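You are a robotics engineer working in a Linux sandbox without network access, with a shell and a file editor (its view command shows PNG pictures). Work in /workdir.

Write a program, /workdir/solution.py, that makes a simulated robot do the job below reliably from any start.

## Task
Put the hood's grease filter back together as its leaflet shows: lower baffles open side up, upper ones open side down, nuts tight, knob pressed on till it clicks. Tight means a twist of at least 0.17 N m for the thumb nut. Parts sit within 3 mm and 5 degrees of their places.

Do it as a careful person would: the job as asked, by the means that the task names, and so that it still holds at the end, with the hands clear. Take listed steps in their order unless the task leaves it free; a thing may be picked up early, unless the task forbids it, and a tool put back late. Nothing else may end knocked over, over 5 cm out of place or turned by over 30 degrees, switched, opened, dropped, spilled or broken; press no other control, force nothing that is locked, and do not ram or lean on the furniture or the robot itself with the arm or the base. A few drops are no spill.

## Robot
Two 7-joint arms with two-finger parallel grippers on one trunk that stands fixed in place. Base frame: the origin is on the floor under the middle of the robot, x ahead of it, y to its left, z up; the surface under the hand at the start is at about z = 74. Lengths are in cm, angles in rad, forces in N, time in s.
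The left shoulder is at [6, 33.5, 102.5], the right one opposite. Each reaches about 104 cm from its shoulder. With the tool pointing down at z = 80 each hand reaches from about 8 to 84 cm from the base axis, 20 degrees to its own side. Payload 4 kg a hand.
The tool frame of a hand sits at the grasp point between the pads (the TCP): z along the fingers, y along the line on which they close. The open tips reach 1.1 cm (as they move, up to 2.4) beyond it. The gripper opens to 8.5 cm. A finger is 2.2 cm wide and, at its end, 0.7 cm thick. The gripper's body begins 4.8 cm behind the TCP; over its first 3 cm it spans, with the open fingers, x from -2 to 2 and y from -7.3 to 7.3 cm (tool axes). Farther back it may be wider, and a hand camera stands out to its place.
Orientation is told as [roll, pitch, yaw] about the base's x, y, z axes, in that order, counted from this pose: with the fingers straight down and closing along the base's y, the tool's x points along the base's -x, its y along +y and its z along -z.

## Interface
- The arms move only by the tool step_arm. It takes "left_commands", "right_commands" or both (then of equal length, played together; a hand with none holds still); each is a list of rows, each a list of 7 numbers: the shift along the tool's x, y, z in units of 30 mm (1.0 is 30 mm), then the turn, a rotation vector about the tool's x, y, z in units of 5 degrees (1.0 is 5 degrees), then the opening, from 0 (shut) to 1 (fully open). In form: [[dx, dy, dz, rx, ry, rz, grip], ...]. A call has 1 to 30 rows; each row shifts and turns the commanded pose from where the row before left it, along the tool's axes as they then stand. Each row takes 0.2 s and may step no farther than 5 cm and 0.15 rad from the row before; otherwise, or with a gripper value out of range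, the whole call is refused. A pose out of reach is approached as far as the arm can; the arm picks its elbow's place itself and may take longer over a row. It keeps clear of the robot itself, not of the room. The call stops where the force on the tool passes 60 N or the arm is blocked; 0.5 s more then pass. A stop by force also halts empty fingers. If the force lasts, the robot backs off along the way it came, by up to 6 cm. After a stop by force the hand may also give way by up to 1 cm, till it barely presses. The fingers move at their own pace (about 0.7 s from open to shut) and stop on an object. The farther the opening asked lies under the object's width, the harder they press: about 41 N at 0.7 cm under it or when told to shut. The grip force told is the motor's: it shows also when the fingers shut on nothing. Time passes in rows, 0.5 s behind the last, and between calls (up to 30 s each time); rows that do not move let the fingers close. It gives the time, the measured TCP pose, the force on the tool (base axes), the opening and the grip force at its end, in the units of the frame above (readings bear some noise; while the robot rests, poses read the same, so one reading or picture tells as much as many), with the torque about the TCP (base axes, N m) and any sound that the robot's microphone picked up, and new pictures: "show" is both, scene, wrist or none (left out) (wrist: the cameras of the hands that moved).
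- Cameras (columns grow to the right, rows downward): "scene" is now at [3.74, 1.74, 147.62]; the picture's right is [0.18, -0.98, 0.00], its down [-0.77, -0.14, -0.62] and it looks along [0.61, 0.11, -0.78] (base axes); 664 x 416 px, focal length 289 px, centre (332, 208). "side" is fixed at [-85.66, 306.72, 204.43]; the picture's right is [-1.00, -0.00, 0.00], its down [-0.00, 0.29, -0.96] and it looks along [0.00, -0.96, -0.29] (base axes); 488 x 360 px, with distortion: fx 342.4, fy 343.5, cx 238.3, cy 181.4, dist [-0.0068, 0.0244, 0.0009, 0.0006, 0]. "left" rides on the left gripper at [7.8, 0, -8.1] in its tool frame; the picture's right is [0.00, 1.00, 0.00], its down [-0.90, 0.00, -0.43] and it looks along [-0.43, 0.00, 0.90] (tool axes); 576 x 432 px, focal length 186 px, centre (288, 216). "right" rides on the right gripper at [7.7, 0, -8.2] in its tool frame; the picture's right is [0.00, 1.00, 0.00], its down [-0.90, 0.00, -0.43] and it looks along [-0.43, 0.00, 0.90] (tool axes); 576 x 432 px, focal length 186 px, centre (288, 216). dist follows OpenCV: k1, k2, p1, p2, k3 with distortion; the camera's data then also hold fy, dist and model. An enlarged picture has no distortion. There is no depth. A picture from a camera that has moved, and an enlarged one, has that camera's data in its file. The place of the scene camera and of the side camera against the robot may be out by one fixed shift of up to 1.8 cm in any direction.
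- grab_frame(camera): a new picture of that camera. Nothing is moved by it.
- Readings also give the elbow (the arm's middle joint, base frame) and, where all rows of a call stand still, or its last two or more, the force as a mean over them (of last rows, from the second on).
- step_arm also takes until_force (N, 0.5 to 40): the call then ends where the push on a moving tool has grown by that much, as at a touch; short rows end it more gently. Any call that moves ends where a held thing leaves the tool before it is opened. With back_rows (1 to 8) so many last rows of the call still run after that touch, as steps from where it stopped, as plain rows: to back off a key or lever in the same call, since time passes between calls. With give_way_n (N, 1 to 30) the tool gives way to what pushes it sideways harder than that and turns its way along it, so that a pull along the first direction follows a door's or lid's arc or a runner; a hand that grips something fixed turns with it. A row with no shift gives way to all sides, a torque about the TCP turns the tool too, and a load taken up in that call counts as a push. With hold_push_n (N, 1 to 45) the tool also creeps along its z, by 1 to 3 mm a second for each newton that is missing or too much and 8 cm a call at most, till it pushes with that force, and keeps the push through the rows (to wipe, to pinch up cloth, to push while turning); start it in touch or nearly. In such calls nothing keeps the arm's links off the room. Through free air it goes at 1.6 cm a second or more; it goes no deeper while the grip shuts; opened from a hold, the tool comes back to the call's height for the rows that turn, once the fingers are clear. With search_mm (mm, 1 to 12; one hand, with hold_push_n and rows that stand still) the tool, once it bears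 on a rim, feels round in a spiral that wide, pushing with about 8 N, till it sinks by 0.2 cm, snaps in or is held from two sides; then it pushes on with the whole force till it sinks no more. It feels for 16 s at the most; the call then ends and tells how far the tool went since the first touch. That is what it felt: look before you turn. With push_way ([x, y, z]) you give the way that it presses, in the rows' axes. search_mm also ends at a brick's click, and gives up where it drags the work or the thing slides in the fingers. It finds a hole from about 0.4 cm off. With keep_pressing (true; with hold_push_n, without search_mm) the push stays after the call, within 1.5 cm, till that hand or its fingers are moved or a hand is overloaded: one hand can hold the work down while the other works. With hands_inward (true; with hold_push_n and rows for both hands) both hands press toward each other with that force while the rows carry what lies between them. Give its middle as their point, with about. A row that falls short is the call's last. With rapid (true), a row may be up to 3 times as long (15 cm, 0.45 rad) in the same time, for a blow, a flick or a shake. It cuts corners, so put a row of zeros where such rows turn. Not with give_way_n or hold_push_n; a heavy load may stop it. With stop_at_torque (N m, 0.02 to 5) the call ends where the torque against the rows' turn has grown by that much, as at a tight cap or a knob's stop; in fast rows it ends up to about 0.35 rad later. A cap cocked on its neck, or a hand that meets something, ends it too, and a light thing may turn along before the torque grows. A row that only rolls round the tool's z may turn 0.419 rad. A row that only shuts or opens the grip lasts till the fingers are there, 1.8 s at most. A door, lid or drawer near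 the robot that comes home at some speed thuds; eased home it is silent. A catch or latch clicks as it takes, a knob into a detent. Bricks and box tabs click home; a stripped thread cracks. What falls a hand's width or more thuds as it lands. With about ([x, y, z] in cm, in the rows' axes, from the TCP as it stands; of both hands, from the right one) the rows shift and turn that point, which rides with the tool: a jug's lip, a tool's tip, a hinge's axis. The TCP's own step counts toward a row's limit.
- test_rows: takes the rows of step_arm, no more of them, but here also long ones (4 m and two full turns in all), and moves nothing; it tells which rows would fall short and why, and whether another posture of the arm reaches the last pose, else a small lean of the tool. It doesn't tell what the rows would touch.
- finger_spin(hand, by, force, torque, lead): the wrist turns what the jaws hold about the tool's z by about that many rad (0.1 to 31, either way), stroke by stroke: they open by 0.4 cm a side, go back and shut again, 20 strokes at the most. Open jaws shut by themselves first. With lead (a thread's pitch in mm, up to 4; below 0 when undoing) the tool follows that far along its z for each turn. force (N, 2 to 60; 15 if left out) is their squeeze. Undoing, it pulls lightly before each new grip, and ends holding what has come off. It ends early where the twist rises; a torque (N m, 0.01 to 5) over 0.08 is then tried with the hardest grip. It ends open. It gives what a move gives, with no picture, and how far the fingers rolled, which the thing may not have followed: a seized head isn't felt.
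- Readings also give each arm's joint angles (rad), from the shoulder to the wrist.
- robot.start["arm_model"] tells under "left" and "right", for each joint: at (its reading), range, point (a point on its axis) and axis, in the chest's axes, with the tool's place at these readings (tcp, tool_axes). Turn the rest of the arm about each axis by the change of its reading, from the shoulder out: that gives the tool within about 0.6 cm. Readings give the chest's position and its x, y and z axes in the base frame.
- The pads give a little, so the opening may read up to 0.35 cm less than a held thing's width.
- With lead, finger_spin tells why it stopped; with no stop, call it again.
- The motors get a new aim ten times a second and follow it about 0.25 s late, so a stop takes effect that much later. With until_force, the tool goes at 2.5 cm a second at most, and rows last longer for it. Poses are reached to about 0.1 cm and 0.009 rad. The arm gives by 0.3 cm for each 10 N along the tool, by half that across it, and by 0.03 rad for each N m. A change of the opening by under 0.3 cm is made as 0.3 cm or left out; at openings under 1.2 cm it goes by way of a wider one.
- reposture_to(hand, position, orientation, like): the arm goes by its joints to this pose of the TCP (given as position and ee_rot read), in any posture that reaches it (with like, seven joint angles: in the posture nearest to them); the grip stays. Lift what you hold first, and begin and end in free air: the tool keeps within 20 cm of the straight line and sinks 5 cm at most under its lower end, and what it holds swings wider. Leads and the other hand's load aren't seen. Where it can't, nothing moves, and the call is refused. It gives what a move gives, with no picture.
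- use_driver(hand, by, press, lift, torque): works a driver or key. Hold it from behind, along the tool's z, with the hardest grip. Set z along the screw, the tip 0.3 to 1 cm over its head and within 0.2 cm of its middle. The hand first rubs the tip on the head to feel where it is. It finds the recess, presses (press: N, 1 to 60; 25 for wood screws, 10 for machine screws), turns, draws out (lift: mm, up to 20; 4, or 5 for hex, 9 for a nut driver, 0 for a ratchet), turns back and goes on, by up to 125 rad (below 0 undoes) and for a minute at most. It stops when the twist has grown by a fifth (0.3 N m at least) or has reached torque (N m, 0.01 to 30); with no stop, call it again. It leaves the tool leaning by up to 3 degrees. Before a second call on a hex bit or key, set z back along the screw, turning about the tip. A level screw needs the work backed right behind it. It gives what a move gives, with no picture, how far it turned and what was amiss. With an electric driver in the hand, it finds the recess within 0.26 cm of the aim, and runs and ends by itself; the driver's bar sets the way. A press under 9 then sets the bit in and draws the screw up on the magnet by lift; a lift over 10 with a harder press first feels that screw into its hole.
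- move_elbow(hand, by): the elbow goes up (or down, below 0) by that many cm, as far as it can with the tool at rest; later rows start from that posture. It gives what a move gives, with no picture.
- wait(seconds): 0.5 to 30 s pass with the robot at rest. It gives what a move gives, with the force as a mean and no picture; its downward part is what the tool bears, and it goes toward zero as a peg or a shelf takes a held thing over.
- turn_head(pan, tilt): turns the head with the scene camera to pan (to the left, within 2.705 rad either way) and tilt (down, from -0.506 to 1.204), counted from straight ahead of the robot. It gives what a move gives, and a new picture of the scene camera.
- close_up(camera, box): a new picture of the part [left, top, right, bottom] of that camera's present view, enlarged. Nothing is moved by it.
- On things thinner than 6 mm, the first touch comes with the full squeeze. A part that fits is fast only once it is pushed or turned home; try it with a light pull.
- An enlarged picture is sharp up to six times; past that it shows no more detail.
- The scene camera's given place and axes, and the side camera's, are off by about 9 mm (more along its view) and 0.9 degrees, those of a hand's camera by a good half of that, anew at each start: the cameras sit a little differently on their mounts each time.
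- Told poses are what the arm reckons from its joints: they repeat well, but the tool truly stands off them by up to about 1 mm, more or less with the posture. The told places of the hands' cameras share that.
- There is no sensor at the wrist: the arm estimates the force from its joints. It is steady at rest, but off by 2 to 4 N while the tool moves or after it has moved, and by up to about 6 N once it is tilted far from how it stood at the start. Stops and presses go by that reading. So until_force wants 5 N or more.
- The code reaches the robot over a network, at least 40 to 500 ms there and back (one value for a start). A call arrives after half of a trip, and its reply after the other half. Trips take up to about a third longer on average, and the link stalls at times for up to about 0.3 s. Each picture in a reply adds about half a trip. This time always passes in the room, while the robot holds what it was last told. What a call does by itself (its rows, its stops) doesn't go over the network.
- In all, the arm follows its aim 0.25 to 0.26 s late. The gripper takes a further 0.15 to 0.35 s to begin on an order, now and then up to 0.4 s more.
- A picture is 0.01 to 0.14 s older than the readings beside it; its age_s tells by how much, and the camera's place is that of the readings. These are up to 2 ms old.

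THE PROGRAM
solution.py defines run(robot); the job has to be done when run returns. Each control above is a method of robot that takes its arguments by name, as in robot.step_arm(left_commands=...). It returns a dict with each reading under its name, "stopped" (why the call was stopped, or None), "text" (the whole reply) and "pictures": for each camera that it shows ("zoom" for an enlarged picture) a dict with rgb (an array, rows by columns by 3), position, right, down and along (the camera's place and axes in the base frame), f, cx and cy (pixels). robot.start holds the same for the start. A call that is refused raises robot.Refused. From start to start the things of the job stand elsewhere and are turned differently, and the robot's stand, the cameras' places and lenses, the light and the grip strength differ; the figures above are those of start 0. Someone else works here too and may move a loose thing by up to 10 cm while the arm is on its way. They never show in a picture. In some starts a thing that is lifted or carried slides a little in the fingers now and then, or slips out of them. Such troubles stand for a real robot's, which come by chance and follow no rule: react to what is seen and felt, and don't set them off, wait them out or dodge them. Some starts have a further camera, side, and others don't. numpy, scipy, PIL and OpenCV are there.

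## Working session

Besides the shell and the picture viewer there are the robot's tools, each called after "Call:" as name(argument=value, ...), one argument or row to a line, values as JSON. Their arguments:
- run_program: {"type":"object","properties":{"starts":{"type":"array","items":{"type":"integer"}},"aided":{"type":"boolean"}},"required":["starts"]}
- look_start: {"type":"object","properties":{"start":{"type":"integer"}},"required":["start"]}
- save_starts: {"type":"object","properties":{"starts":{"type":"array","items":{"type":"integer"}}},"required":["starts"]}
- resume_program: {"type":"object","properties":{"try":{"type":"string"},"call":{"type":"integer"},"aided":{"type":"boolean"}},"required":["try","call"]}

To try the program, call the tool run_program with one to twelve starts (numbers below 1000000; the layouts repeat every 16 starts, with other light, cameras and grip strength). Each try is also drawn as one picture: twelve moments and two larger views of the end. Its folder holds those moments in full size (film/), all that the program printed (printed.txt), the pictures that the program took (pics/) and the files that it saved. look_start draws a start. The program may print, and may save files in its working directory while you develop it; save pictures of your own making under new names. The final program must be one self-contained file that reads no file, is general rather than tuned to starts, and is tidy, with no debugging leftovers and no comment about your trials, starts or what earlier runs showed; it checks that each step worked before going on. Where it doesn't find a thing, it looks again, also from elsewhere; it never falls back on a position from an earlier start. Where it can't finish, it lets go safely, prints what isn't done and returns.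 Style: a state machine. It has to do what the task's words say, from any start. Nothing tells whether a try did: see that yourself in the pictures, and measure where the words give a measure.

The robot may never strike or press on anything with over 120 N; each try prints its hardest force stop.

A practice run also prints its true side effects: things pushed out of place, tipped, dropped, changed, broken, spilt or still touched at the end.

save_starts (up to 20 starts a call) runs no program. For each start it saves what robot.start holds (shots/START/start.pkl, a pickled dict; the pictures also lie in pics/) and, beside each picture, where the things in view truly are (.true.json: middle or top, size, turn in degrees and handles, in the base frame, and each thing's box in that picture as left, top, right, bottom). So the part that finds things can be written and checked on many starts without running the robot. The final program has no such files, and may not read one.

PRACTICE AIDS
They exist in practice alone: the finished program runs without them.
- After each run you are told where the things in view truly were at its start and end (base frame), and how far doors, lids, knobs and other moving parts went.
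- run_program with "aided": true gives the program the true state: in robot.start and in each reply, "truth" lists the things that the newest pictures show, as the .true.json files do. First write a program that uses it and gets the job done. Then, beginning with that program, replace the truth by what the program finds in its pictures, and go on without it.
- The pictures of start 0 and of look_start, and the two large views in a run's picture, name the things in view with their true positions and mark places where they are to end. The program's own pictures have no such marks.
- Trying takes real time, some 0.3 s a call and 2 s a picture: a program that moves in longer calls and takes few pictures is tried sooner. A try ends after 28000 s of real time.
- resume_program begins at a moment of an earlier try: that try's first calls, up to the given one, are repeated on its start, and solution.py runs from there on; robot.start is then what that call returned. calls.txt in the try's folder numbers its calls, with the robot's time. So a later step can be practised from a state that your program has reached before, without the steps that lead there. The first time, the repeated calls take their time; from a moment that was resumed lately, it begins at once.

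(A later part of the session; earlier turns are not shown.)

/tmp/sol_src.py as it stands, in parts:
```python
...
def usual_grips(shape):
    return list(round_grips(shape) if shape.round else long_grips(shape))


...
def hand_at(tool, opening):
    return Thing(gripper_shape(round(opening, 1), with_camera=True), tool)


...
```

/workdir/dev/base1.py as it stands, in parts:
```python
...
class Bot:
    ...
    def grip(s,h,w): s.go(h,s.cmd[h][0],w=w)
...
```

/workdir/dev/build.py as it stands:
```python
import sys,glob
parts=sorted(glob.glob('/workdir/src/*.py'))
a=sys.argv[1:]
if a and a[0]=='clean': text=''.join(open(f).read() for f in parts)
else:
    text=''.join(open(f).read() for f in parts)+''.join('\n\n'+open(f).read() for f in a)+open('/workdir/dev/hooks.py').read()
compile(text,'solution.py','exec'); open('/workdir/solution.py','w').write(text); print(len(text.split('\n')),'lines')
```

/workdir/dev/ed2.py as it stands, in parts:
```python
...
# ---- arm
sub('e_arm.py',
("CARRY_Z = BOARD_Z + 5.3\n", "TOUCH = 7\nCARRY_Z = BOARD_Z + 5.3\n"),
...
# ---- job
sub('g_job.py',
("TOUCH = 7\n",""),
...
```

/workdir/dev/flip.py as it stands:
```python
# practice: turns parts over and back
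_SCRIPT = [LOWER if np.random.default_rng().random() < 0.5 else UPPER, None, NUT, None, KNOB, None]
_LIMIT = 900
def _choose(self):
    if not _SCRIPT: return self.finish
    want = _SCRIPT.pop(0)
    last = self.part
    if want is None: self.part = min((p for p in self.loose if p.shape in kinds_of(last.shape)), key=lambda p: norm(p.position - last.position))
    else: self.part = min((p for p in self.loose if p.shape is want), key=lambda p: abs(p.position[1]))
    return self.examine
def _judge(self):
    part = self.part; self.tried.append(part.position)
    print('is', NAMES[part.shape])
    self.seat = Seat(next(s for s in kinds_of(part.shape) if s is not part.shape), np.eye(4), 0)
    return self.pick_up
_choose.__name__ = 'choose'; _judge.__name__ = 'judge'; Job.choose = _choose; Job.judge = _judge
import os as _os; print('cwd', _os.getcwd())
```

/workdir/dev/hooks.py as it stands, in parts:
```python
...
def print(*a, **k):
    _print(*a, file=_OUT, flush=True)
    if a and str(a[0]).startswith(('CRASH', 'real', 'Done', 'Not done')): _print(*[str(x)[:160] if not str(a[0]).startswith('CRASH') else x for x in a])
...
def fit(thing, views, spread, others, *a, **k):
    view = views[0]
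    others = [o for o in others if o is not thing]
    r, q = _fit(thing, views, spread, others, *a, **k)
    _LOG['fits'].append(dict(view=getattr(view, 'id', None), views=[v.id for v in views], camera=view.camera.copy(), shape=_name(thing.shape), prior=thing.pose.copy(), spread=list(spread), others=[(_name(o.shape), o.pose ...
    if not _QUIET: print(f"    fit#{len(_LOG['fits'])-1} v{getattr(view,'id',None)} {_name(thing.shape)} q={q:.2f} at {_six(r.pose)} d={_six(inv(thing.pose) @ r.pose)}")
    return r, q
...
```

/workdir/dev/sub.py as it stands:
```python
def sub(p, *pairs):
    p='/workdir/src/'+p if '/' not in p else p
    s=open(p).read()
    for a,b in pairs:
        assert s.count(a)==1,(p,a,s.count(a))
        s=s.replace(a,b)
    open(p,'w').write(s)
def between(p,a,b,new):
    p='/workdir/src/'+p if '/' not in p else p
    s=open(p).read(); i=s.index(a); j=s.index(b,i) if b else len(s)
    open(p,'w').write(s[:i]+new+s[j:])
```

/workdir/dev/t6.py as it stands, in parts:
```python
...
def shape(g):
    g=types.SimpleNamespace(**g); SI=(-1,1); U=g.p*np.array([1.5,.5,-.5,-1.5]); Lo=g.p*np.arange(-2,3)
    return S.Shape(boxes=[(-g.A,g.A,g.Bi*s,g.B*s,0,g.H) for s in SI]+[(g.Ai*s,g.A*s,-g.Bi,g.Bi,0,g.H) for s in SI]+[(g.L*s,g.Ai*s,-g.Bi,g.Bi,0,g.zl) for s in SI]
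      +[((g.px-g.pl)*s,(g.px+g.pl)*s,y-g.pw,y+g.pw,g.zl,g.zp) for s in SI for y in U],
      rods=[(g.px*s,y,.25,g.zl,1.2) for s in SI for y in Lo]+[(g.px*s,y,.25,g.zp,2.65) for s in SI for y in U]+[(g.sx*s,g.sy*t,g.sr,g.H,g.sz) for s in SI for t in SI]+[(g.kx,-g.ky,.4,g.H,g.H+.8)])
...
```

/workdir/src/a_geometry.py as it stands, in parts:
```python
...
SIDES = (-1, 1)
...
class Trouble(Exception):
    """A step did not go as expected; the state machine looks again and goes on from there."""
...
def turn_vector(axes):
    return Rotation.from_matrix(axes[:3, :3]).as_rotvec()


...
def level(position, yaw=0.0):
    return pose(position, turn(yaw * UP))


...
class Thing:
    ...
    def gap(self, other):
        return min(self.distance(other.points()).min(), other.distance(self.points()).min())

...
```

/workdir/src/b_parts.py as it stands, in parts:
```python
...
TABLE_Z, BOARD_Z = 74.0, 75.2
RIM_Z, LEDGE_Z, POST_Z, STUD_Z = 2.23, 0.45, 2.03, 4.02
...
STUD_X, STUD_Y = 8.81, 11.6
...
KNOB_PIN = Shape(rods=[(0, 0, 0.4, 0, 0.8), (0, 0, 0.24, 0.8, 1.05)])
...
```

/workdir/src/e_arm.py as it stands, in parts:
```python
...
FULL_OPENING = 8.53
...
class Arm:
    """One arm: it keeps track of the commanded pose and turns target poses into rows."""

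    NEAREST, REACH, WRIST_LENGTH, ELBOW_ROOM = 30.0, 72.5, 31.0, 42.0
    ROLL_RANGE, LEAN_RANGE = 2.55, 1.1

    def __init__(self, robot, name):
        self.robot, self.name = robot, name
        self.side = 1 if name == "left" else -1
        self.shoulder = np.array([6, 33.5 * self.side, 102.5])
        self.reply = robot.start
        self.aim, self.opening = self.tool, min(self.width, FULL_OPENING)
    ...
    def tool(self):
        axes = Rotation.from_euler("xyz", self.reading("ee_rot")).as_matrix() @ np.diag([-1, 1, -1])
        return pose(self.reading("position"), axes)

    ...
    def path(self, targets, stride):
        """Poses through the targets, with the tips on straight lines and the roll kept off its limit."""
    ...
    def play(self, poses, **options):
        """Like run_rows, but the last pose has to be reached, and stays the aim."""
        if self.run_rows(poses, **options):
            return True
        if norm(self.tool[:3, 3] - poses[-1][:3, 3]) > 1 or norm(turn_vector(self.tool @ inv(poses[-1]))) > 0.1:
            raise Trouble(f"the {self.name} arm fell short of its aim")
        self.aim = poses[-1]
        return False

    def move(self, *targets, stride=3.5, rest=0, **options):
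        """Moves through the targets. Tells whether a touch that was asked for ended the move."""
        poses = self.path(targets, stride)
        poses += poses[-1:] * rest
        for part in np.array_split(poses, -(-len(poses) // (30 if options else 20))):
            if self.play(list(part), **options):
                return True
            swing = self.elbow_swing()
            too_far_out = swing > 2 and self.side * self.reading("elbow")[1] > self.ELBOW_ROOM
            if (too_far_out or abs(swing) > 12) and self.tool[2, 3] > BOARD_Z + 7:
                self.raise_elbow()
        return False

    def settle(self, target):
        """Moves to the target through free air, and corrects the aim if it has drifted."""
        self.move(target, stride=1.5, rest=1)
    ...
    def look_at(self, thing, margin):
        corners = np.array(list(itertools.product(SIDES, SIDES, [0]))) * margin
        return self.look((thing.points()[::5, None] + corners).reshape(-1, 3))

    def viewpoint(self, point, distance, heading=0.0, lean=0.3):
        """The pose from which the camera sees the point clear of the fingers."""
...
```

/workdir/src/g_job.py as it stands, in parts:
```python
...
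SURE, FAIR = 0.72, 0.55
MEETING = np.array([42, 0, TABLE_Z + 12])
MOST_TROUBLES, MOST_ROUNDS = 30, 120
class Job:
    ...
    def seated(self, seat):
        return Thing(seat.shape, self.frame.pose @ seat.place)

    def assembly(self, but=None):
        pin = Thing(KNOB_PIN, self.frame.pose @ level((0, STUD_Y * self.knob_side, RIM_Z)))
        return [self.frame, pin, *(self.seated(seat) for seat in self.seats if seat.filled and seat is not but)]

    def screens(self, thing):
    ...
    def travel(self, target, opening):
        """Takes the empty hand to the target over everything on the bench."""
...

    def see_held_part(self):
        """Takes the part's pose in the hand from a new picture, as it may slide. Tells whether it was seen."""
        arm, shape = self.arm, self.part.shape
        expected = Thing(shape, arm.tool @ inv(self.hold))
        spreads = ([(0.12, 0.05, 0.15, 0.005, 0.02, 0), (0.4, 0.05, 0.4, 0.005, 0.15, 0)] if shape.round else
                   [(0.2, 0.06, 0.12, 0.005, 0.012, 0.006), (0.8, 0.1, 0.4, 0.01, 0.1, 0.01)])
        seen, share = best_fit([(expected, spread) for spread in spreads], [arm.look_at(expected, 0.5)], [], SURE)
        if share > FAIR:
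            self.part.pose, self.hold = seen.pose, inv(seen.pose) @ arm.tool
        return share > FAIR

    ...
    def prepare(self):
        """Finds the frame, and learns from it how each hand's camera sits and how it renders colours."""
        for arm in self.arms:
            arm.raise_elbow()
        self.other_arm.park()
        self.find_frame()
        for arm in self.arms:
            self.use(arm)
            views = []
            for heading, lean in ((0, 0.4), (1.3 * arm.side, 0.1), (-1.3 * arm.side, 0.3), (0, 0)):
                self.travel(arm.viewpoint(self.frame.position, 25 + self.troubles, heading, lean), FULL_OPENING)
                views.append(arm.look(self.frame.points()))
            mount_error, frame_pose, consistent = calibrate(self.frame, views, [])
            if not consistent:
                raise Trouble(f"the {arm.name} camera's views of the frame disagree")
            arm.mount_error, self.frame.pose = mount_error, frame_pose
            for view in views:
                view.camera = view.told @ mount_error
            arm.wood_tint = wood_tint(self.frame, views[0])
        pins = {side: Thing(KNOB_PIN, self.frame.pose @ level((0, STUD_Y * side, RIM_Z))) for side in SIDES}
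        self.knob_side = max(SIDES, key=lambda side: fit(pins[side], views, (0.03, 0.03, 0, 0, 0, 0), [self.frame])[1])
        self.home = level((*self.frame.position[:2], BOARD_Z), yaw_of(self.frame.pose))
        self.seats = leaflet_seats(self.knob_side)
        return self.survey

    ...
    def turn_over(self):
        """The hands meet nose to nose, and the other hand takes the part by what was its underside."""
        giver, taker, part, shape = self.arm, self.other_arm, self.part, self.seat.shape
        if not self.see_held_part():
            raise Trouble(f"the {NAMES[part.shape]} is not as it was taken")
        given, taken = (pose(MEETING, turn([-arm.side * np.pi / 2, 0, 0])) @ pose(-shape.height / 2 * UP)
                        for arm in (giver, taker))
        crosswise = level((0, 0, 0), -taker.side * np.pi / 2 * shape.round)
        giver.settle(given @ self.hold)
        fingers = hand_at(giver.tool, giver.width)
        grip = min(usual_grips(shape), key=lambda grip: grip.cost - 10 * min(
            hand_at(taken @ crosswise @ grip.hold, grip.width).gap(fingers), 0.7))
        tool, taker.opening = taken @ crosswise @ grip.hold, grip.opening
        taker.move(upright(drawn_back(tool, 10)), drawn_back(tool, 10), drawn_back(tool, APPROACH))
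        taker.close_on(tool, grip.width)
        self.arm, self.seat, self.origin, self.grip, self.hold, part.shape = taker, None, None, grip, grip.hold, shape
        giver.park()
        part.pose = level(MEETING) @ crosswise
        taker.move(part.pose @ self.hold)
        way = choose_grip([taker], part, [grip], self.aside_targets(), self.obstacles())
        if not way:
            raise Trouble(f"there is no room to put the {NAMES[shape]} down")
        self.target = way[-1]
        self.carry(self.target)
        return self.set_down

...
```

View /workdir/start0/pics/000_side.png

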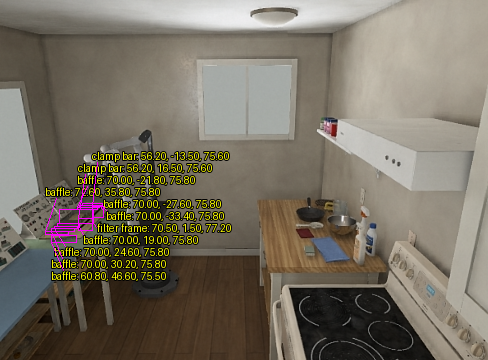

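```bash
cd /workdir; sed -n '300,308p;372,394p' runs/016_start3/trace.txt | cut -c1-250; echo; sed -n '284,295p' runs/016_start1/trace.txt | cut -c1-200;  sed -n '30,52p' runs/016_start1/trace.txt | cut -c1-150; for r in runs/014_*; do echo $r $(grep " r step\| r move" $r/trace.txt | sed -E 's/.*ey=([-0-9.]+).*/\1/' | sort -n | head -3); done
```

```text
  [182] t=448.6 r step_a n=1  p=[42.06, -2.06, 85.97] r=[-1.567, -0.002, -3.134] F=[0.8, 2.3, -1.4] w=3.13 g=0.0 ey=-39.2 J=[-0.1, 1.2, -0.2, 2.0, -1.5, 1.4, 1.7] hardest press of base, trunk or arm so far: 45 N | stops so far: 2
  [183] t=450.0 r step_a n=4  p=[42.04, -6.53, 86.0] r=[-1.567, -0.002, -3.134] F=[-0.9, 4.3, -1.5] w=3.13 g=0.0 ey=-42.4 J=[-0.2, 1.2, -0.1, 2.0, -1.4, 1.4, 1.6] hardest press of base, trunk or arm so far: 45 N | stops so far: 2
  [184] t=453.4 r step_a n=13  p=[42.13, -4.61, 88.37] r=[-0.23, 0.007, -3.142] F=[1.3, 0.1, 0.1] w=3.13 g=0.2 ey=-16.41 J=[1.0, 0.5, 0.6, 1.9, -0.7, 0.8, 0.0] hardest press of base, trunk or arm so far: 45 N | stops so far: 2
  [185] t=456.6 r step_a n=13  p=[45.98, -37.02, 101.18] r=[-0.007, 0.001, -3.14] F=[-0.1, 0.0, 0.1] w=3.13 g=0.1 ey=-26.72 J=[0.5, 0.3, 0.9, 1.7, -0.3, 1.2, 0.4] hardest press of base, trunk or arm so far: 45 N | stops so far: 2
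  [186] t=460.8 l step_a n=14  p=[41.99, 0.01, 89.32] r=[-0.002, 0.003, 1.564] F=[-0.8, 0.7, -0.3] w=1.32 g=23.2 ey=14.69 J=[0.9, 0.6, 0.3, 1.6, -0.2, 1.0, 1.0] hardest press of base, trunk or arm so far: 45 N | stops so far: 2
  [187] t=462.2 l step_a n=2  p=[41.98, 0.05, 91.33] r=[-0.003, 0.003, 1.566] F=[-0.6, 0.1, -0.2] w=1.32 g=22.8 ey=15.51 J=[0.9, 0.6, 0.3, 1.6, -0.2, 1.0, 1.0] hardest press of base, trunk or arm so far: 45 N | stops so far: 2
  [188] t=464.2 l step_a n=9  p=[42.01, 1.61, 83.8] r=[0.0, -0.001, 2.349] F=[-1.0, 0.1, -0.2] w=0.0 g=17.0 ey=10.8 J=[1.0, 0.7, 0.5, 1.7, -0.4, 0.9, 0.4] heard: thud | hardest press of base, trunk or arm so far: 45 N | stops so far: 2 | stopped in r
Trouble: stopped in row 9 (left hand): the held thing left the tool; the commanded pose is now the measured one
state recover
Trouble: stopped in row 13 (right hand): the arm was blocked (upper arm on something outside); the commanded pose is now the measured one
state recover
  [223] t=546.7 r step_a n=4  p=[41.52, -15.82, 87.83] r=[0.066, 1.351, -1.466] F=[0.8, 2.1, 0.0] w=2.83 g=0.0 ey=-53.41 J=[-0.6, 1.0, -0.3, 2.0, -1.0, 1.2, 2.9] the right upper arm leant on something, up to 46 N | hardest press of base, trunk or arm
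  [224] t=550.1 r step_a n=14  p=[42.07, -15.9, 90.72] r=[0.005, -0.002, -1.646] F=[-1.1, 0.5, -0.5] w=2.83 g=0.0 ey=-23.39 J=[0.7, 0.4, 0.3, 1.9, -0.2, 0.9, 1.2] the right upper arm leant on something, up to 48 N | hardest press of base, trunk or ar
  [225] t=553.4 r step_a n=13  p=[45.89, -37.81, 101.61] r=[0.0, 0.005, 3.121] F=[0.8, -0.9, -1.8] w=2.83 g=0.0 ey=-28.01 J=[0.5, 0.3, 0.8, 1.7, -0.2, 1.2, 0.3] hardest press of base, trunk or arm so far: 64 N | stops so far: 3
  [226] t=554.4 l step_a n=2  p=[42.05, 2.17, 86.06] r=[1.574, -0.002, -3.14] F=[0.5, -0.2, -0.4] w=2.29 g=23.0 ey=40.48 J=[-0.2, 1.2, -0.2, 2.0, -1.5, 1.4, 1.7] hardest press of base, trunk or arm so far: 64 N | stops so far: 3
  [227] t=555.4 l step_a n=2  p=[42.05, 2.18, 88.01] r=[1.574, -0.002, -3.14] F=[0.0, -0.5, -0.3] w=2.29 g=22.8 ey=40.62 J=[-0.2, 1.2, -0.2, 2.1, -1.5, 1.4, 1.6] hardest press of base, trunk or arm so far: 64 N | stops so far: 3
  [228] t=559.9 l step_a n=19  p=[41.7, 12.21, 84.11] r=[0.002, 0.004, 2.747] F=[-0.1, -1.5, -1.0] w=2.29 g=22.5 ey=17.1 J=[0.8, 0.5, 0.4, 1.9, -0.3, 0.7, 0.2] hardest press of base, trunk or arm so far: 64 N | stops so far: 3
  [229] t=566.1 l step_a n=28 {'until_force': 7} p=[41.65, 12.19, 77.59] r=[0.004, 0.002, 2.747] F=[-1.2, -0.9, 5.6] w=2.29 g=22.5 ey=14.8 J=[0.8, 0.7, 0.4, 2.0, -0.4, 0.6, 0.3] hardest press of base, trunk or arm so far: 64 N | stops so far: 3
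  [230] t=567.7 l step_a n=1  p=[41.65, 12.2, 77.59] r=[0.002, 0.004, 2.747] F=[-0.3, -1.4, 0.8] w=2.83 g=0.0 ey=14.8 J=[0.8, 0.7, 0.4, 2.0, -0.4, 0.6, 0.3] hardest press of base, trunk or arm so far: 64 N | stops so far: 3
  [231] t=569.2 l step_a n=4  p=[41.61, 12.17, 81.91] r=[0.002, 0.004, 2.747] F=[-1.0, -0.7, -0.7] w=2.83 g=0.1 ey=16.2 J=[0.8, 0.6, 0.4, 2.0, -0.4, 0.7, 0.2] hardest press of base, trunk or arm so far: 64 N | stops so far: 3
  [232] t=572.2 l step_a n=12  p=[46.07, 37.14, 101.34] r=[-0.002, -0.002, -3.14] F=[-0.8, 0.3, 0.0] w=2.83 g=0.1 ey=28.31 J=[0.4, 0.3, 0.7, 1.7, -0.2, 1.2, 0.3] hardest press of base, trunk or arm so far: 64 N | stops so far: 3
state survey
  [233] t=576.9 l step_a n=16  p=[60.72, 1.61, 100.97] r=[0.0, 0.248, -3.142] F=[-0.3, -0.5, -1.2] w=8.53 g=0.0 ey=12.4 J=[0.9, 0.7, 0.6, 1.1, -0.3, 1.2, -0.4] hardest press of base, trunk or arm so far: 64 N | stops so far: 3
    fit#148 v53 ? q=0.80 at [70.429, 1.56, 75.22, 0.001, -0.0, 0.0] d=[-0.028, 0.022, 0.0, -0.0, 0.0, -0.001]
  [235] t=580.8 l step_a n=13  p=[62.21, 31.61, 103.45] r=[0.0, 0.248, -3.142] F=[-0.1, 0.0, -0.9] w=8.53 g=0.1 ey=25.6 J=[0.4, 0.5, 0.6, 1.4, -0.3, 1.1, 0.2] hardest press of base, trunk or arm so far: 64 N | stops so far: 3
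  [237] t=583.6 l step_a n=10  p=[43.76, 25.16, 103.6] r=[0.0, 0.051, 3.136] F=[0.2, -0.2, -0.7] w=8.53 g=0.0 ey=28.31 J=[0.7, 0.2, 0.6, 1.7, -0.1, 1.2, -0.1] hardest press of base, trunk or arm so far: 64 N | stops so far: 3
  [239] t=585.3 l step_a n=4  p=[43.53, 25.12, 108.06] r=[0.0, 0.051, 3.136] F=[-0.4, -0.4, -0.1] w=8.53 g=0.2 ey=29.19 J=[0.7, 0.1, 0.6, 1.6, -0.1, 1.4, -0.1] hardest press of base, trunk or arm so far: 64 N | stops so far: 3
  [240] t=587.9 l step_a n=6  p=[45.94, 36.94, 101.38] r=[0.002, -0.002, -3.142] F=[-1.1, -0.8, 0.1] w=8.53 g=0.1 ey=28.3 J=[0.4, 0.3, 0.7, 1.7, -0.2, 1.2, 0.3] hardest press of base, trunk or arm so far: 64 N | stops so far: 3
  [241] t=591.3 r step_a n=11  p=[62.23, -25.53, 103.79] r=[0.0, 0.257, 3.124] F=[-1.7, 1.2, -0.5] w=8.53 g=0.0 ey=-22.29 J=[0.6, 0.5, 0.7, 1.4, -0.4, 1.1, 0.1] hardest press of base, trunk or arm so far: 64 N | stops so far: 3
Trouble: the right arm fell short of its aim
state recover
  [242] t=592.3 r step_a n=2  p=[62.23, -25.55, 103.8] r=[0.0, 0.257, 3.124] F=[-1.7, 1.2, -0.5] w=8.53 g=0.3 ey=-22.29 J=[0.6, 0.5, 0.7, 1.4, -0.4, 1.1, 0.1] hardest press of base, trunk or arm so far: 64 N | stops so far: 3

    fit#126 v40 NUT q=0.85 at [41.158, 0.407, 74.049, 0.0, 0.0, 0.0] d=[-0.092, -0.593, 0.049, 0.0, 0.0, 0.0]
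    fit#127 v40 UPTURNED_NUT q=0.37 at [41.129, 0.538, 74.129, 0.0, 0.0, 0.0] d=[-0.121, -0.462, 0.129, 0.0, 0.0, 0.0]
state judge
is thumb nut
state pick_up
grip thumb nut left 0.0 2.47 0.0 [42.  0. 86.] 0.0
  [162] t=423.5 r step_a n=4  p=[34.12, -5.22, 88.2] r=[-0.003, 0.149, 3.136] F=[-0.2, -0.9, -1.5] w=5.05 g=0.1 ey=-23.02 J=[0.8, 0.4, -0.1, 2.0, 0.3, 0.7, -1.1] hardest press of base, trunk or arm so
  [163] t=427.0 r step_a n=14  p=[45.92, -37.07, 101.54] r=[0.0, 0.002, -3.142] F=[0.0, 0.6, -0.5] w=5.05 g=0.1 ey=-34.79 J=[-0.1, 0.3, -0.0, 1.7, 0.0, 1.2, 0.1] hardest press of base, trunk or arm so
  [164] t=431.6 l step_a n=16  p=[41.06, 0.49, 81.1] r=[-0.003, -0.007, 2.356] F=[0.2, -0.3, -0.2] w=3.73 g=0.0 ey=8.81 J=[1.1, 0.7, 0.5, 1.7, -0.4, 0.8, 0.4] hardest press of base, trunk or arm so fa
    fit#128 v42 NUT q=0.00 at [41.168, 0.412, 74.049, -0.0, 0.0, -0.785] d=[0.004, 0.01, -0.0, -0.0, 0.0, -0.0]
Trouble: the thumb nut has moved
state recover
  [9] t=29.8 l step_a n=8  p=[58.82, 1.06, 89.02] r=[0.002, 0.403, 3.138] F=[0.4, 0.0, 0.9] w=8.53 g=0.1 ey=14.51 J=[0.8, 0.7, 0.2, 1.5, 0.1, 0.6, -0.
  [11] t=34.5 l step_a n=19  p=[63.68, -2.02, 91.47] r=[0.002, 0.101, -1.841] F=[0.5, -0.1, -0.2] w=8.53 g=0.0 ey=10.1 J=[0.7, 1.1, 0.4, 0.5, -0.3, 1.
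  [13] t=38.5 l step_a n=15  p=[65.5, 4.52, 90.73] r=[0.107, 0.073, 2.991] F=[0.0, -0.9, 0.8] w=8.53 g=0.1 ey=19.71 J=[0.4, 0.9, 0.1, 0.9, -0.2, 1.2, 
  [14] t=41.9 l step_a n=14  p=[66.93, 9.7, 89.95] r=[0.0, 0.298, 1.843] F=[0.1, -1.1, 0.6] w=8.53 g=0.0 ey=30.1 J=[0.1, 0.8, -0.3, 1.1, -0.0, 1.0, 1.
  [16] t=46.4 l step_a n=18  p=[65.03, 0.97, 92.03] r=[-0.002, 0.0, -3.142] F=[-0.6, -0.3, -0.2] w=8.53 g=0.1 ey=15.3 J=[0.5, 1.0, 0.1, 0.6, -0.1, 1.5
    fit#21 v1 FRAME q=0.62 at [69.397, 0.987, 73.925, -0.006, -0.018, 0.013] d=[0.064, -0.03, -1.275, -0.006, -0.018, 0.002]
    fit#22 v2 FRAME q=0.79 at [69.49, 0.482, 73.856, 0.004, -0.01, 0.014] d=[0.151, -0.536, -1.344, 0.004, -0.01, 0.003]
    fit#23 v3 FRAME q=0.77 at [69.418, 1.386, 73.75, -0.007, 0.001, 0.014] d=[0.089, 0.369, -1.45, -0.007, 0.001, 0.003]
    fit#24 v4 FRAME q=0.78 at [68.836, 0.994, 73.922, -0.003, -0.009, 0.015] d=[-0.497, -0.016, -1.278, -0.003, -0.009, 0.004]
  [18] t=50.1 l step_a n=4  p=[65.03, 0.95, 96.54] r=[-0.002, 0.002, -3.142] F=[-0.3, 0.3, 0.5] w=8.53 g=0.1 ey=15.52 J=[0.5, 1.0, 0.1, 0.5, -0.1, 1.7
  [19] t=53.7 l step_a n=14  p=[45.87, 36.96, 101.3] r=[0.0, 0.002, -3.142] F=[0.4, -0.6, 0.4] w=8.53 g=0.0 ey=33.0 J=[0.0, 0.3, 0.2, 1.7, -0.1, 1.2, 
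  [20] t=57.8 r step_a n=17  p=[59.21, 1.04, 88.65] r=[0.0, 0.401, 3.138] F=[-0.9, 1.0, -0.2] w=8.53 g=0.1 ey=-13.5 J=[0.8, 0.7, 0.2, 1.5, 0.2, 0.7, -
  [22] t=62.5 r step_a n=19  p=[63.04, 3.29, 91.12] r=[0.002, 0.101, 1.841] F=[-2.0, -1.0, -1.4] w=8.53 g=0.0 ey=-9.7 J=[0.7, 1.1, 0.4, 0.5, -0.2, 1.6
  [24] t=66.3 r step_a n=15  p=[65.44, -2.83, 90.34] r=[-0.112, 0.079, -2.987] F=[-0.6, 1.5, -0.9] w=8.53 g=0.0 ey=-19.69 J=[0.4, 0.9, 0.0, 0.9, -0.1,
  [25] t=69.8 r step_a n=14  p=[67.2, -7.6, 89.61] r=[0.002, 0.3, -1.845] F=[0.9, 1.1, 0.4] w=8.53 g=0.0 ey=-29.69 J=[0.1, 0.9, -0.3, 1.1, 0.0, 1.0, 1
  [27] t=74.3 r step_a n=18  p=[65.29, 1.1, 91.69] r=[0.003, -0.003, 3.138] F=[-0.8, -0.8, 0.2] w=8.53 g=0.1 ey=-14.61 J=[0.5, 1.1, 0.1, 0.5, -0.1, 1.
    fit#25 v5 FRAME q=0.79 at [69.844, 0.723, 75.414, -0.013, -0.009, 0.016] d=[0.271, -0.354, 0.229, -0.013, -0.007, 0.005]
    fit#26 v6 FRAME q=0.82 at [69.359, 0.777, 75.247, -0.008, 0.006, 0.02] d=[-0.213, -0.295, 0.063, -0.008, 0.008, 0.009]
    fit#27 v7 FRAME q=0.81 at [70.088, 1.155, 75.39, 0.003, -0.018, 0.019] d=[0.52, 0.075, 0.205, 0.003, -0.016, 0.007]
    fit#28 v8 FRAME q=0.81 at [69.915, 0.712, 75.321, -0.012, -0.009, 0.022] d=[0.342, -0.365, 0.136, -0.012, -0.007, 0.011]
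    fit#29 v5 KNOB_PIN q=0.58 at [69.85, -10.525, 77.405, 0.001, -0.003, 0.015] d=[0.011, -0.0, 0.0, 0.0, -0.0, 0.0]
    fit#30 v5 KNOB_PIN q=0.44 at [69.472, 12.636, 77.424, 0.001, -0.003, 0.015] d=[-0.02, -0.036, 0.0, 0.0, -0.0, 0.0]
state survey
runs/014_start1 -42.71 -39.0 -38.69
runs/014_start12 -48.3 -46.9 -42.61
runs/014_start14 -44.8 -44.29 -43.48
runs/014_start26 -47.81 -47.21 -41.62
runs/014_start5 -49.2 -42.3 -41.98
runs/014_start9 -36.01 -36.0 -35.9
```

```bash
cd /workdir; for r in runs/01[3-6]_*; do echo $r $(grep "KNOB_PIN" $r/trace.txt | head -2 | sed -E 's/.*q=([0-9.]+) at \[[0-9.]+, ([-0-9.]+).*/\1@\2/'); done; for s in 5 12 26; do awk '/^state/{st=$2} / r (step|move)/{match($0,/ey=[-0-9.]+/); e=substr($0,RSTART+3,RLENGTH-3); if (e+0<-44) print FILENAME, st, substr($0,1,110), e}' runs/014_start$s/trace.txt; done
```

```text
runs/013_start0 0.57@-10.014 0.51@-9.998
runs/013_start8 0.54@-12.526 0.68@-12.513
runs/014_start1 0.52@-10.523 0.70@-10.513
runs/014_start12 0.59@-10.036 0.69@-10.049
runs/014_start14 0.49@-10.067 0.57@-10.056
runs/014_start26 0.66@-11.347 0.60@-11.343
runs/014_start5 0.61@-10.213 0.69@-10.203
runs/014_start9 0.60@-5.115 0.64@-5.101
runs/015_start0 0.55@-10.011 0.47@13.221
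runs/015_start11 0.54@-10.215 0.47@12.983
runs/015_start2 0.67@-5.179 0.41@18.004
runs/015_start3 0.54@-10.025 0.39@13.195
runs/015_start4 0.66@-4.952 0.43@18.265
runs/015_start6 0.57@-9.798 0.47@13.441
runs/015_start7 0.60@-15.044 0.41@8.082
runs/015_start8 0.65@-12.564 0.46@10.706
runs/016_start1 0.58@-10.525 0.44@12.636
runs/016_start3 0.55@-10.032 0.42@13.141
runs/016_start4 0.73@-4.952 0.43@18.225
runs/016_start7 0.58@-15.055 0.43@8.135
runs/014_start5/trace.txt pick_up   [315] t=523.2 r step_a n=20  p=[42.88, -26.63, 87.68] r=[0.002, 0.146, -1.576] F=[-0.7, -0.2, -0.7] w=5.0 g= -49.2
runs/014_start12/trace.txt pick_up   [47] t=123.9 r step_a n=9  p=[56.15, -28.94, 83.38] r=[0.0, 0.195, -1.574] F=[0.9, -1.0, -0.2] w=1.81 g=23.5 -48.3
runs/014_start12/trace.txt pick_up   [353] t=599.3 r step_a n=20  p=[56.2, -35.32, 89.06] r=[0.002, 0.15, -1.576] F=[2.4, -0.1, 0.5] w=5.0 g=0.1  -46.9
runs/014_start26/trace.txt pick_up   [61] t=157.5 r step_a n=8  p=[61.08, -30.26, 83.24] r=[-0.001, 0.201, -1.571] F=[0.4, -0.4, -0.8] w=1.79 g=4 -47.81
runs/014_start26/trace.txt pick_up   [330] t=616.3 r step_a n=17  p=[61.03, -31.98, 82.31] r=[-0.002, 0.346, -1.571] F=[-0.4, 0.2, -0.3] w=3.08 g -47.21
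```

```bash
cd /workdir/dev; python3 - <<'EOF'
from sub import *
sub('e_arm.py',
("30.0, 72.5, 31.0, 42.0","30.0, 72.5, 31.0, 38.0"),
('''        if norm(self.tool[:3, 3] - poses[-1][:3, 3]) > 1 or norm(turn_vector(self.tool @ inv(poses[-1]))) > 0.1:
            raise Trouble(f"the {self.name} arm fell short of its aim")
        self.aim = poses[-1]
        return False
''','''        miss = norm(self.tool[:3, 3] - poses[-1][:3, 3])
        if miss > 1 or norm(turn_vector(self.tool @ inv(poses[-1]))) > 0.1:
            raise Trouble(f"the {self.name} arm fell short of its aim")
        if miss < 0.5:
            self.aim = poses[-1]
        return False
'''),
('''        """Moves through the targets. Tells whether a touch that was asked for ended the move."""
        poses = self.path(targets, stride)
        poses += poses[-1:] * rest
        for part in np.array_split(poses, -(-len(poses) // (30 if options else 20))):
            if self.play(list(part), **options):
                return True
''','''        """Moves through the targets. Tells whether a touch that was asked for ended the move.

        Turning the hand swings the elbow out toward the walls, so it is done in stages with a check after each.
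        """
        poses = self.path(targets, stride)
        poses += poses[-1:] * rest
        turning = [2 * norm(a[:3, 2] - b[:3, 2]) + norm(turn_vector(inv(a) @ b))
                   for a, b in zip([self.aim, *poses], poses)]
        effort = np.cumsum(np.maximum(np.divide(turning, 1.3), 1 / (28 if options else 20)))
        stages = np.ceil(effort / effort[-1] * np.ceil(effort[-1]))
        for stage in np.unique(stages):
            if self.play(list(np.array(poses)[stages == stage]), **options):
                return True
'''))
sub('g_job.py',
("MEETING = np.array([42, 0, TABLE_Z + 12])","MEETING = np.array([47, 14, TABLE_Z + 15])"),
('''        crosswise = level((0, 0, 0), -taker.side * np.pi / 2 * shape.round)
''',''),
('''        grip = min(usual_grips(shape), key=lambda grip: grip.cost - 10 * min(
            hand_at(taken @ crosswise @ grip.hold, grip.width).gap(fingers), 0.7))
        tool, taker.opening = taken @ crosswise @ grip.hold, grip.opening
''','''        grip = min(usual_grips(shape),
                   key=lambda grip: grip.cost - 10 * min(hand_at(taken @ grip.hold, grip.width).gap(fingers), 0.7))
        tool, taker.opening = taken @ grip.hold, grip.opening
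'''),
("part.pose = level(MEETING) @ crosswise","part.pose = level(MEETING)"),
('''        pins = {side: Thing(KNOB_PIN, self.frame.pose @ level((0, STUD_Y * side, RIM_Z))) for side in SIDES}
        self.knob_side = max(SIDES, key=lambda side: fit(pins[side], views, (0.03, 0.03, 0, 0, 0, 0), [self.frame])[1])
''','''        self.knob_side = max(SIDES, key=self.see_knob_pin)
'''),
('''        pin = Thing(KNOB_PIN, self.frame.pose @ level((0, STUD_Y * self.knob_side, RIM_Z)))
        return [self.frame, pin, *(self.seated(seat) for seat in self.seats if seat.filled and seat is not but)]
''','''        parts = (self.seated(seat) for seat in self.seats if seat.filled and seat is not but)
        return [self.frame, self.knob_pin(self.knob_side), *parts]
'''),
('''    def assembly(self, but=None):
''','''    def knob_pin(self, side):
        return Thing(KNOB_PIN, self.frame.pose @ level((0, STUD_Y * side, RIM_Z)))

    def assembly(self, but=None):
'''),
('''    def see_held_part(self):
''','''    def see_knob_pin(self, side):
        """The share of the edges of the knob's pin that show on this side of the frame."""
        pin = self.knob_pin(side)
        self.travel(self.arm.viewpoint(pin.position, 18, lean=0.55), FULL_OPENING)
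        return fit(pin, [self.arm.look_at(pin, 1.5)], (0.06, 0.06, 0.02, 0, 0, 0), [self.frame])[1]

    def see_held_part(self):
'''))
EOF
cd ..; python3 - <<'EOF'
import numpy as np
e=np.cumsum(np.maximum(np.zeros(56),1/28)); s=np.ceil(e/e[-1]*np.ceil(e[-1])); print(np.unique(s,return_counts=True))
for n in range(1,120):
    e=np.cumsum(np.maximum(np.zeros(n),1/28)); s=np.ceil(e/e[-1]*np.ceil(e[-1])); c=np.unique(s,return_counts=True)[1]
    assert c.max()<=29 and (c.min()>1 or n==1),(n,c)
EOF
python3 dev/build.py dev/flip.py
```

```text
(array([1., 2., 3.]), array([18, 19, 19]))
1861 lines
```

Call:
run_program(
  starts=[1,2,4,9],
  aided=true,
)

```text
start 1: the program ran to its end; ended at 701 s after 352 calls; force stops 0; side effects: none; picture: runs/017_start1/film.png
truly, at the start (base frame, cm): filter frame middle [69.5, 1.1, 77.2], turned -89.0 degrees; baffle middle [68.9, 18.6, 75.8], turned -89.0 degrees; baffle middle [68.8, 24.2, 75.8], turned -89.0 degrees; baffle middle [68.7, 29.8, 75.8], turned -89.0 degrees; baffle middle [68.7, 35.4, 75.8], turned -89.0 degrees; baffle middle [68.6, 41.0, 75.8], turned -89.0 degrees; baffle middle [69.2, -16.4, 75.8], turned 91.0 degrees; baffle middle [69.3, -22.2, 75.8], turned 91.0 degrees; baffle middle [69.3, -28.0, 75.8], turned 91.0 degrees; baffle middle [69.4, -33.8, 75.8], turned 91.0 degrees; clamp bar middle [55.1, 15.9, 75.6], turned -89.0 degrees; clamp bar middle [55.4, -14.1, 75.6], turned -89.0 degrees; thumb nut middle [42.8, 15.4, 74.7], turned -55.0 degrees; thumb nut middle [41.0, 0.4, 74.7], turned -8.0 degrees; thumb nut middle [49.9, -6.1, 75.9], turned -89.0 degrees; thumb nut middle [48.8, -15.4, 75.9], turned 39.0 degrees
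truly, at the end (base frame, cm): filter frame middle [69.5, 1.1, 77.2], turned -89.0 degrees; baffle middle [68.8, 18.6, 75.8], turned -89.0 degrees; baffle middle [68.8, 24.2, 75.8], turned -89.0 degrees; baffle middle [68.7, 29.8, 75.8], turned -89.0 degrees; baffle middle [68.7, 35.4, 75.8], turned -89.0 degrees; baffle middle [68.6, 41.0, 75.8], turned -89.0 degrees; baffle middle [69.2, -16.4, 75.8], turned 91.0 degrees; baffle middle [69.3, -22.2, 75.8], turned 91.0 degrees; baffle middle [69.3, -28.0, 75.8], turned 91.0 degrees; baffle middle [69.4, -33.8, 75.8], turned 91.0 degrees; clamp bar middle [55.1, 15.9, 75.6], turned -89.0 degrees; clamp bar middle [55.4, -14.1, 75.6], turned -89.0 degrees; thumb nut middle [42.8, 15.4, 74.7], turned -55.0 degrees; thumb nut middle [41.1, 0.4, 74.7], turned 0.0 degrees; thumb nut middle [49.9, -6.1, 75.9], turned -89.0 degrees; thumb nut middle [48.8, -15.4, 75.9], turned 39.0 degrees
cwd /workdir/runs/017_start1
Not done: lower baffle, lower baffle, lower baffle, lower baffle, lower baffle, upper baffle, upper baffle, upper baffle, upper baffle, clamp bar, clamp bar, th
real time 875 troubles 5 cpu 104

start 2: the program ran to its end; ended at 244 s after 162 calls; force stops 0; side effects: gf high0 is still touched; picture: runs/017_start2/film.png
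truly, at the start (base frame, cm): filter frame middle [70.5, 6.5, 77.2], turned -90.0 degrees; baffle middle [70.0, 24.0, 75.8], turned -90.0 degrees; baffle middle [70.0, 29.6, 75.8], turned -90.0 degrees; baffle middle [70.0, 35.2, 75.8], turned -90.0 degrees; baffle middle [70.0, 40.8, 75.8], turned -90.0 degrees; baffle middle [72.7, 53.1, 74.6], turned 86.0 degrees; baffle middle [70.0, -11.0, 75.8], turned 90.0 degrees; baffle middle [70.0, -16.8, 75.8], turned 90.0 degrees; baffle middle [70.0, -22.6, 75.8], turned 90.0 degrees; baffle middle [70.0, -28.4, 75.8], turned 90.0 degrees; clamp bar middle [56.2, 21.5, 75.6], turned -90.0 degrees; clamp bar middle [56.2, -8.5, 75.6], turned -90.0 degrees; thumb nut middle [50.8, 13.5, 75.9], turned -90.0 degrees; thumb nut middle [41.0, 15.2, 74.7], turned -16.0 degrees; thumb nut middle [45.2, 1.2, 74.7], turned -13.0 degrees; thumb nut middle [46.7, -12.4, 75.2], turned -95.0 degrees
truly, at the end (base frame, cm): filter frame middle [70.5, 6.5, 77.2], turned -90.0 degrees; baffle middle [70.0, 24.0, 75.8], turned -90.0 degrees; baffle middle [70.0, 29.6, 75.8], turned -90.0 degrees; baffle middle [70.0, 35.2, 75.8], turned -90.0 degrees; baffle middle [70.0, 40.8, 75.8], turned -90.0 degrees; baffle middle [72.7, 53.1, 74.6], turned 86.0 degrees; baffle middle [46.9, 14.1, 88.9], turned -87.0 degrees; baffle middle [70.0, -16.8, 75.8], turned 90.0 degrees; baffle middle [70.0, -22.6, 75.8], turned 90.0 degrees; baffle middle [70.0, -28.4, 75.8], turned 90.0 degrees; clamp bar middle [56.2, 21.5, 75.6], turned -90.0 degrees; clamp bar middle [56.2, -8.5, 75.6], turned -90.0 degrees; thumb nut middle [50.8, 13.5, 75.9], turned -90.0 degrees; thumb nut middle [41.0, 15.2, 74.7], turned -16.0 degrees; thumb nut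 middle [45.2, 1.2, 74.7], turned -13.0 degrees; thumb nut middle [46.7, -12.4, 75.2], turned -95.0 degrees
cwd /workdir/runs/017_start2
Not done: lower baffle, lower baffle, lower baffle, lower baffle, lower baffle, upper baffle, upper baffle, upper baffle, upper baffle, clamp bar, clamp bar, th
real time 270 troubles 35 cpu 25

start 4: the program ran to its end; ended at 274 s after 161 calls; force stops 0; side effects: gf high0 is still touched; picture: runs/017_start4/film.png
truly, at the start (base frame, cm): filter frame middle [70.5, 6.5, 77.2], turned -90.0 degrees; baffle middle [70.0, 24.0, 75.8], turned -90.0 degrees; baffle middle [70.0, 29.6, 75.8], turned -90.0 degrees; baffle middle [72.4, 36.3, 75.8], turned -89.0 degrees; baffle middle [70.0, 40.8, 75.8], turned -90.0 degrees; baffle middle [70.3, 49.3, 75.8], turned 71.0 degrees; baffle middle [70.0, -11.0, 75.8], turned 90.0 degrees; baffle middle [70.0, -16.8, 75.8], turned 90.0 degrees; baffle middle [70.0, -22.6, 75.8], turned 90.0 degrees; baffle middle [70.0, -28.4, 75.8], turned 90.0 degrees; clamp bar middle [56.2, 21.5, 75.6], turned -90.0 degrees; clamp bar middle [56.2, -8.5, 75.6], turned -90.0 degrees; thumb nut middle [45.0, 20.5, 74.7], turned -121.0 degrees; thumb nut middle [50.8, 20.5, 75.9], turned -90.0 degrees; thumb nut middle [44.0, 6.1, 74.7], turned 101.0 degrees; thumb nut middle [48.1, -5.0, 75.9], turned -46.0 degrees
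truly, at the end (base frame, cm): filter frame middle [70.5, 6.5, 77.2], turned -90.0 degrees; baffle middle [70.0, 24.0, 75.8], turned -90.0 degrees; baffle middle [70.0, 29.6, 75.8], turned -90.0 degrees; baffle middle [72.4, 36.3, 75.8], turned -89.0 degrees; baffle middle [70.0, 40.8, 75.8], turned -90.0 degrees; baffle middle [70.3, 49.3, 75.8], turned 71.0 degrees; baffle middle [47.0, 14.0, 89.0], turned 15.0 degrees; baffle middle [70.0, -16.8, 75.8], turned 90.0 degrees; baffle middle [70.0, -22.6, 75.8], turned 90.0 degrees; baffle middle [70.0, -28.4, 75.8], turned 90.0 degrees; clamp bar middle [56.2, 21.5, 75.6], turned -90.0 degrees; clamp bar middle [56.2, -8.5, 75.6], turned -90.0 degrees; thumb nut middle [45.0, 20.5, 74.7], turned -121.0 degrees; thumb nut middle [50.8, 20.5, 75.9], turned -90.0 degrees; thumb nut middle [44.0, 6.1, 74.7], turned 101.0 degrees; thumb nut middle [48.1, -5.0, 75.9], turned -46.0 degrees
cwd /workdir/runs/017_start4
Not done: lower baffle, lower baffle, lower baffle, lower baffle, lower baffle, upper baffle, upper baffle, upper baffle, upper baffle, clamp bar, clamp bar, th
real time 291 troubles 35 cpu 25

start 9: the program ran to its end; ended at 702 s after 353 calls; force stops 0; side effects: none; picture: runs/017_start9/film.png
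truly, at the start (base frame, cm): filter frame middle [75.5, 6.5, 77.2], turned -90.0 degrees; baffle middle [75.0, 24.0, 75.8], turned -90.0 degrees; baffle middle [75.0, 29.6, 75.8], turned -90.0 degrees; baffle middle [75.0, 35.2, 75.8], turned -90.0 degrees; baffle middle [75.0, 40.8, 75.8], turned -90.0 degrees; baffle middle [68.9, 50.2, 75.8], turned 88.0 degrees; baffle middle [75.0, -11.0, 75.8], turned 90.0 degrees; baffle middle [75.0, -16.8, 75.8], turned 90.0 degrees; baffle middle [75.0, -22.6, 75.8], turned 90.0 degrees; baffle middle [75.0, -28.4, 75.8], turned 90.0 degrees; clamp bar middle [61.2, 21.5, 75.6], turned -90.0 degrees; clamp bar middle [61.2, -8.5, 75.6], turned -90.0 degrees; thumb nut middle [47.2, 18.8, 74.7], turned -54.0 degrees; thumb nut middle [45.9, 12.8, 74.7], turned -97.0 degrees; thumb nut middle [46.3, 1.0, 74.7], turned 31.0 degrees; thumb nut middle [51.8, -5.6, 75.2], turned -107.0 degrees
truly, at the end (base frame, cm): filter frame middle [75.5, 6.5, 77.2], turned -90.0 degrees; baffle middle [75.0, 24.0, 75.8], turned -90.0 degrees; baffle middle [75.0, 29.6, 75.8], turned -90.0 degrees; baffle middle [75.0, 35.2, 75.8], turned -90.0 degrees; baffle middle [75.0, 40.8, 75.8], turned -90.0 degrees; baffle middle [68.9, 50.2, 75.8], turned 88.0 degrees; baffle middle [39.6, 14.1, 74.6], turned -180.0 degrees; baffle middle [75.0, -16.8, 75.8], turned 90.0 degrees; baffle middle [75.0, -22.6, 75.8], turned 90.0 degrees; baffle middle [75.0, -28.4, 75.8], turned 90.0 degrees; clamp bar middle [61.2, 21.5, 75.6], turned -90.0 degrees; clamp bar middle [61.2, -8.5, 75.6], turned -90.0 degrees; thumb nut middle [47.2, 18.8, 74.7], turned -54.0 degrees; thumb nut middle [45.9, 12.8, 74.7], turned -97.0 degrees; thumb nut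 middle [47.0, 0.3, 74.7], turned 27.0 degrees; thumb nut middle [51.8, -5.6, 75.2], turned -107.0 degrees
cwd /workdir/runs/017_start9
Not done: lower baffle, lower baffle, lower baffle, lower baffle, lower baffle, upper baffle, upper baffle, upper baffle, upper baffle, clamp bar, clamp bar, th
real time 815 troubles 1 cpu 52
```

```bash
cd /workdir; ls; ls runs | tail -20; wc -l src/*.py dev/*.py
```

```text
dev
old
pics
runs
shots
solution.py
src
start0
summ.py
014_start14
014_start26
014_start5
014_start9
015_start0
015_start11
015_start2
015_start3
015_start4
015_start6
015_start7
015_start8
016_start1
016_start3
016_start4
016_start7
017_start1
017_start2
017_start4
017_start9
   191 src/a_geometry.py
    83 src/b_parts.py
   172 src/c_vision.py
   208 src/d_survey.py
   127 src/d_whunt.py
   236 src/e_arm.py
   123 src/f_grips.py
   629 src/g_job.py
    36 dev/base0.py
    38 dev/base1.py
     7 dev/build.py
   312 dev/ed1.py
   372 dev/ed2.py
    26 dev/falls.py
    17 dev/flip.py
    53 dev/geo.py
    72 dev/hooks.py
    30 dev/inject.py
    39 dev/lib.py
    42 dev/meas.py
    12 dev/mont.py
    14 dev/mounts.py
    15 dev/notes.py
     9 dev/show.py
    16 dev/stats.py
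    11 dev/sub.py
    15 dev/t1.py
    15 dev/t2.py
    17 dev/t3.py
    28 dev/t4.py
    23 dev/t5.py
    35 dev/t6.py
    28 dev/t7.py
    23 dev/t8.py
    13 dev/t9.py
     8 dev/truth.py
    43 dev/vis0.py
    25 dev/w1.py
    16 dev/w10.py
   101 dev/w2.py
    15 dev/w3.py
    83 dev/w4.py
    48 dev/w5.py
    34 dev/w6.py
    10 dev/w7.py
    14 dev/w8.py
    13 dev/w9.py
    32 dev/x1.py
     4 dev/x2.py
  3533 total
```

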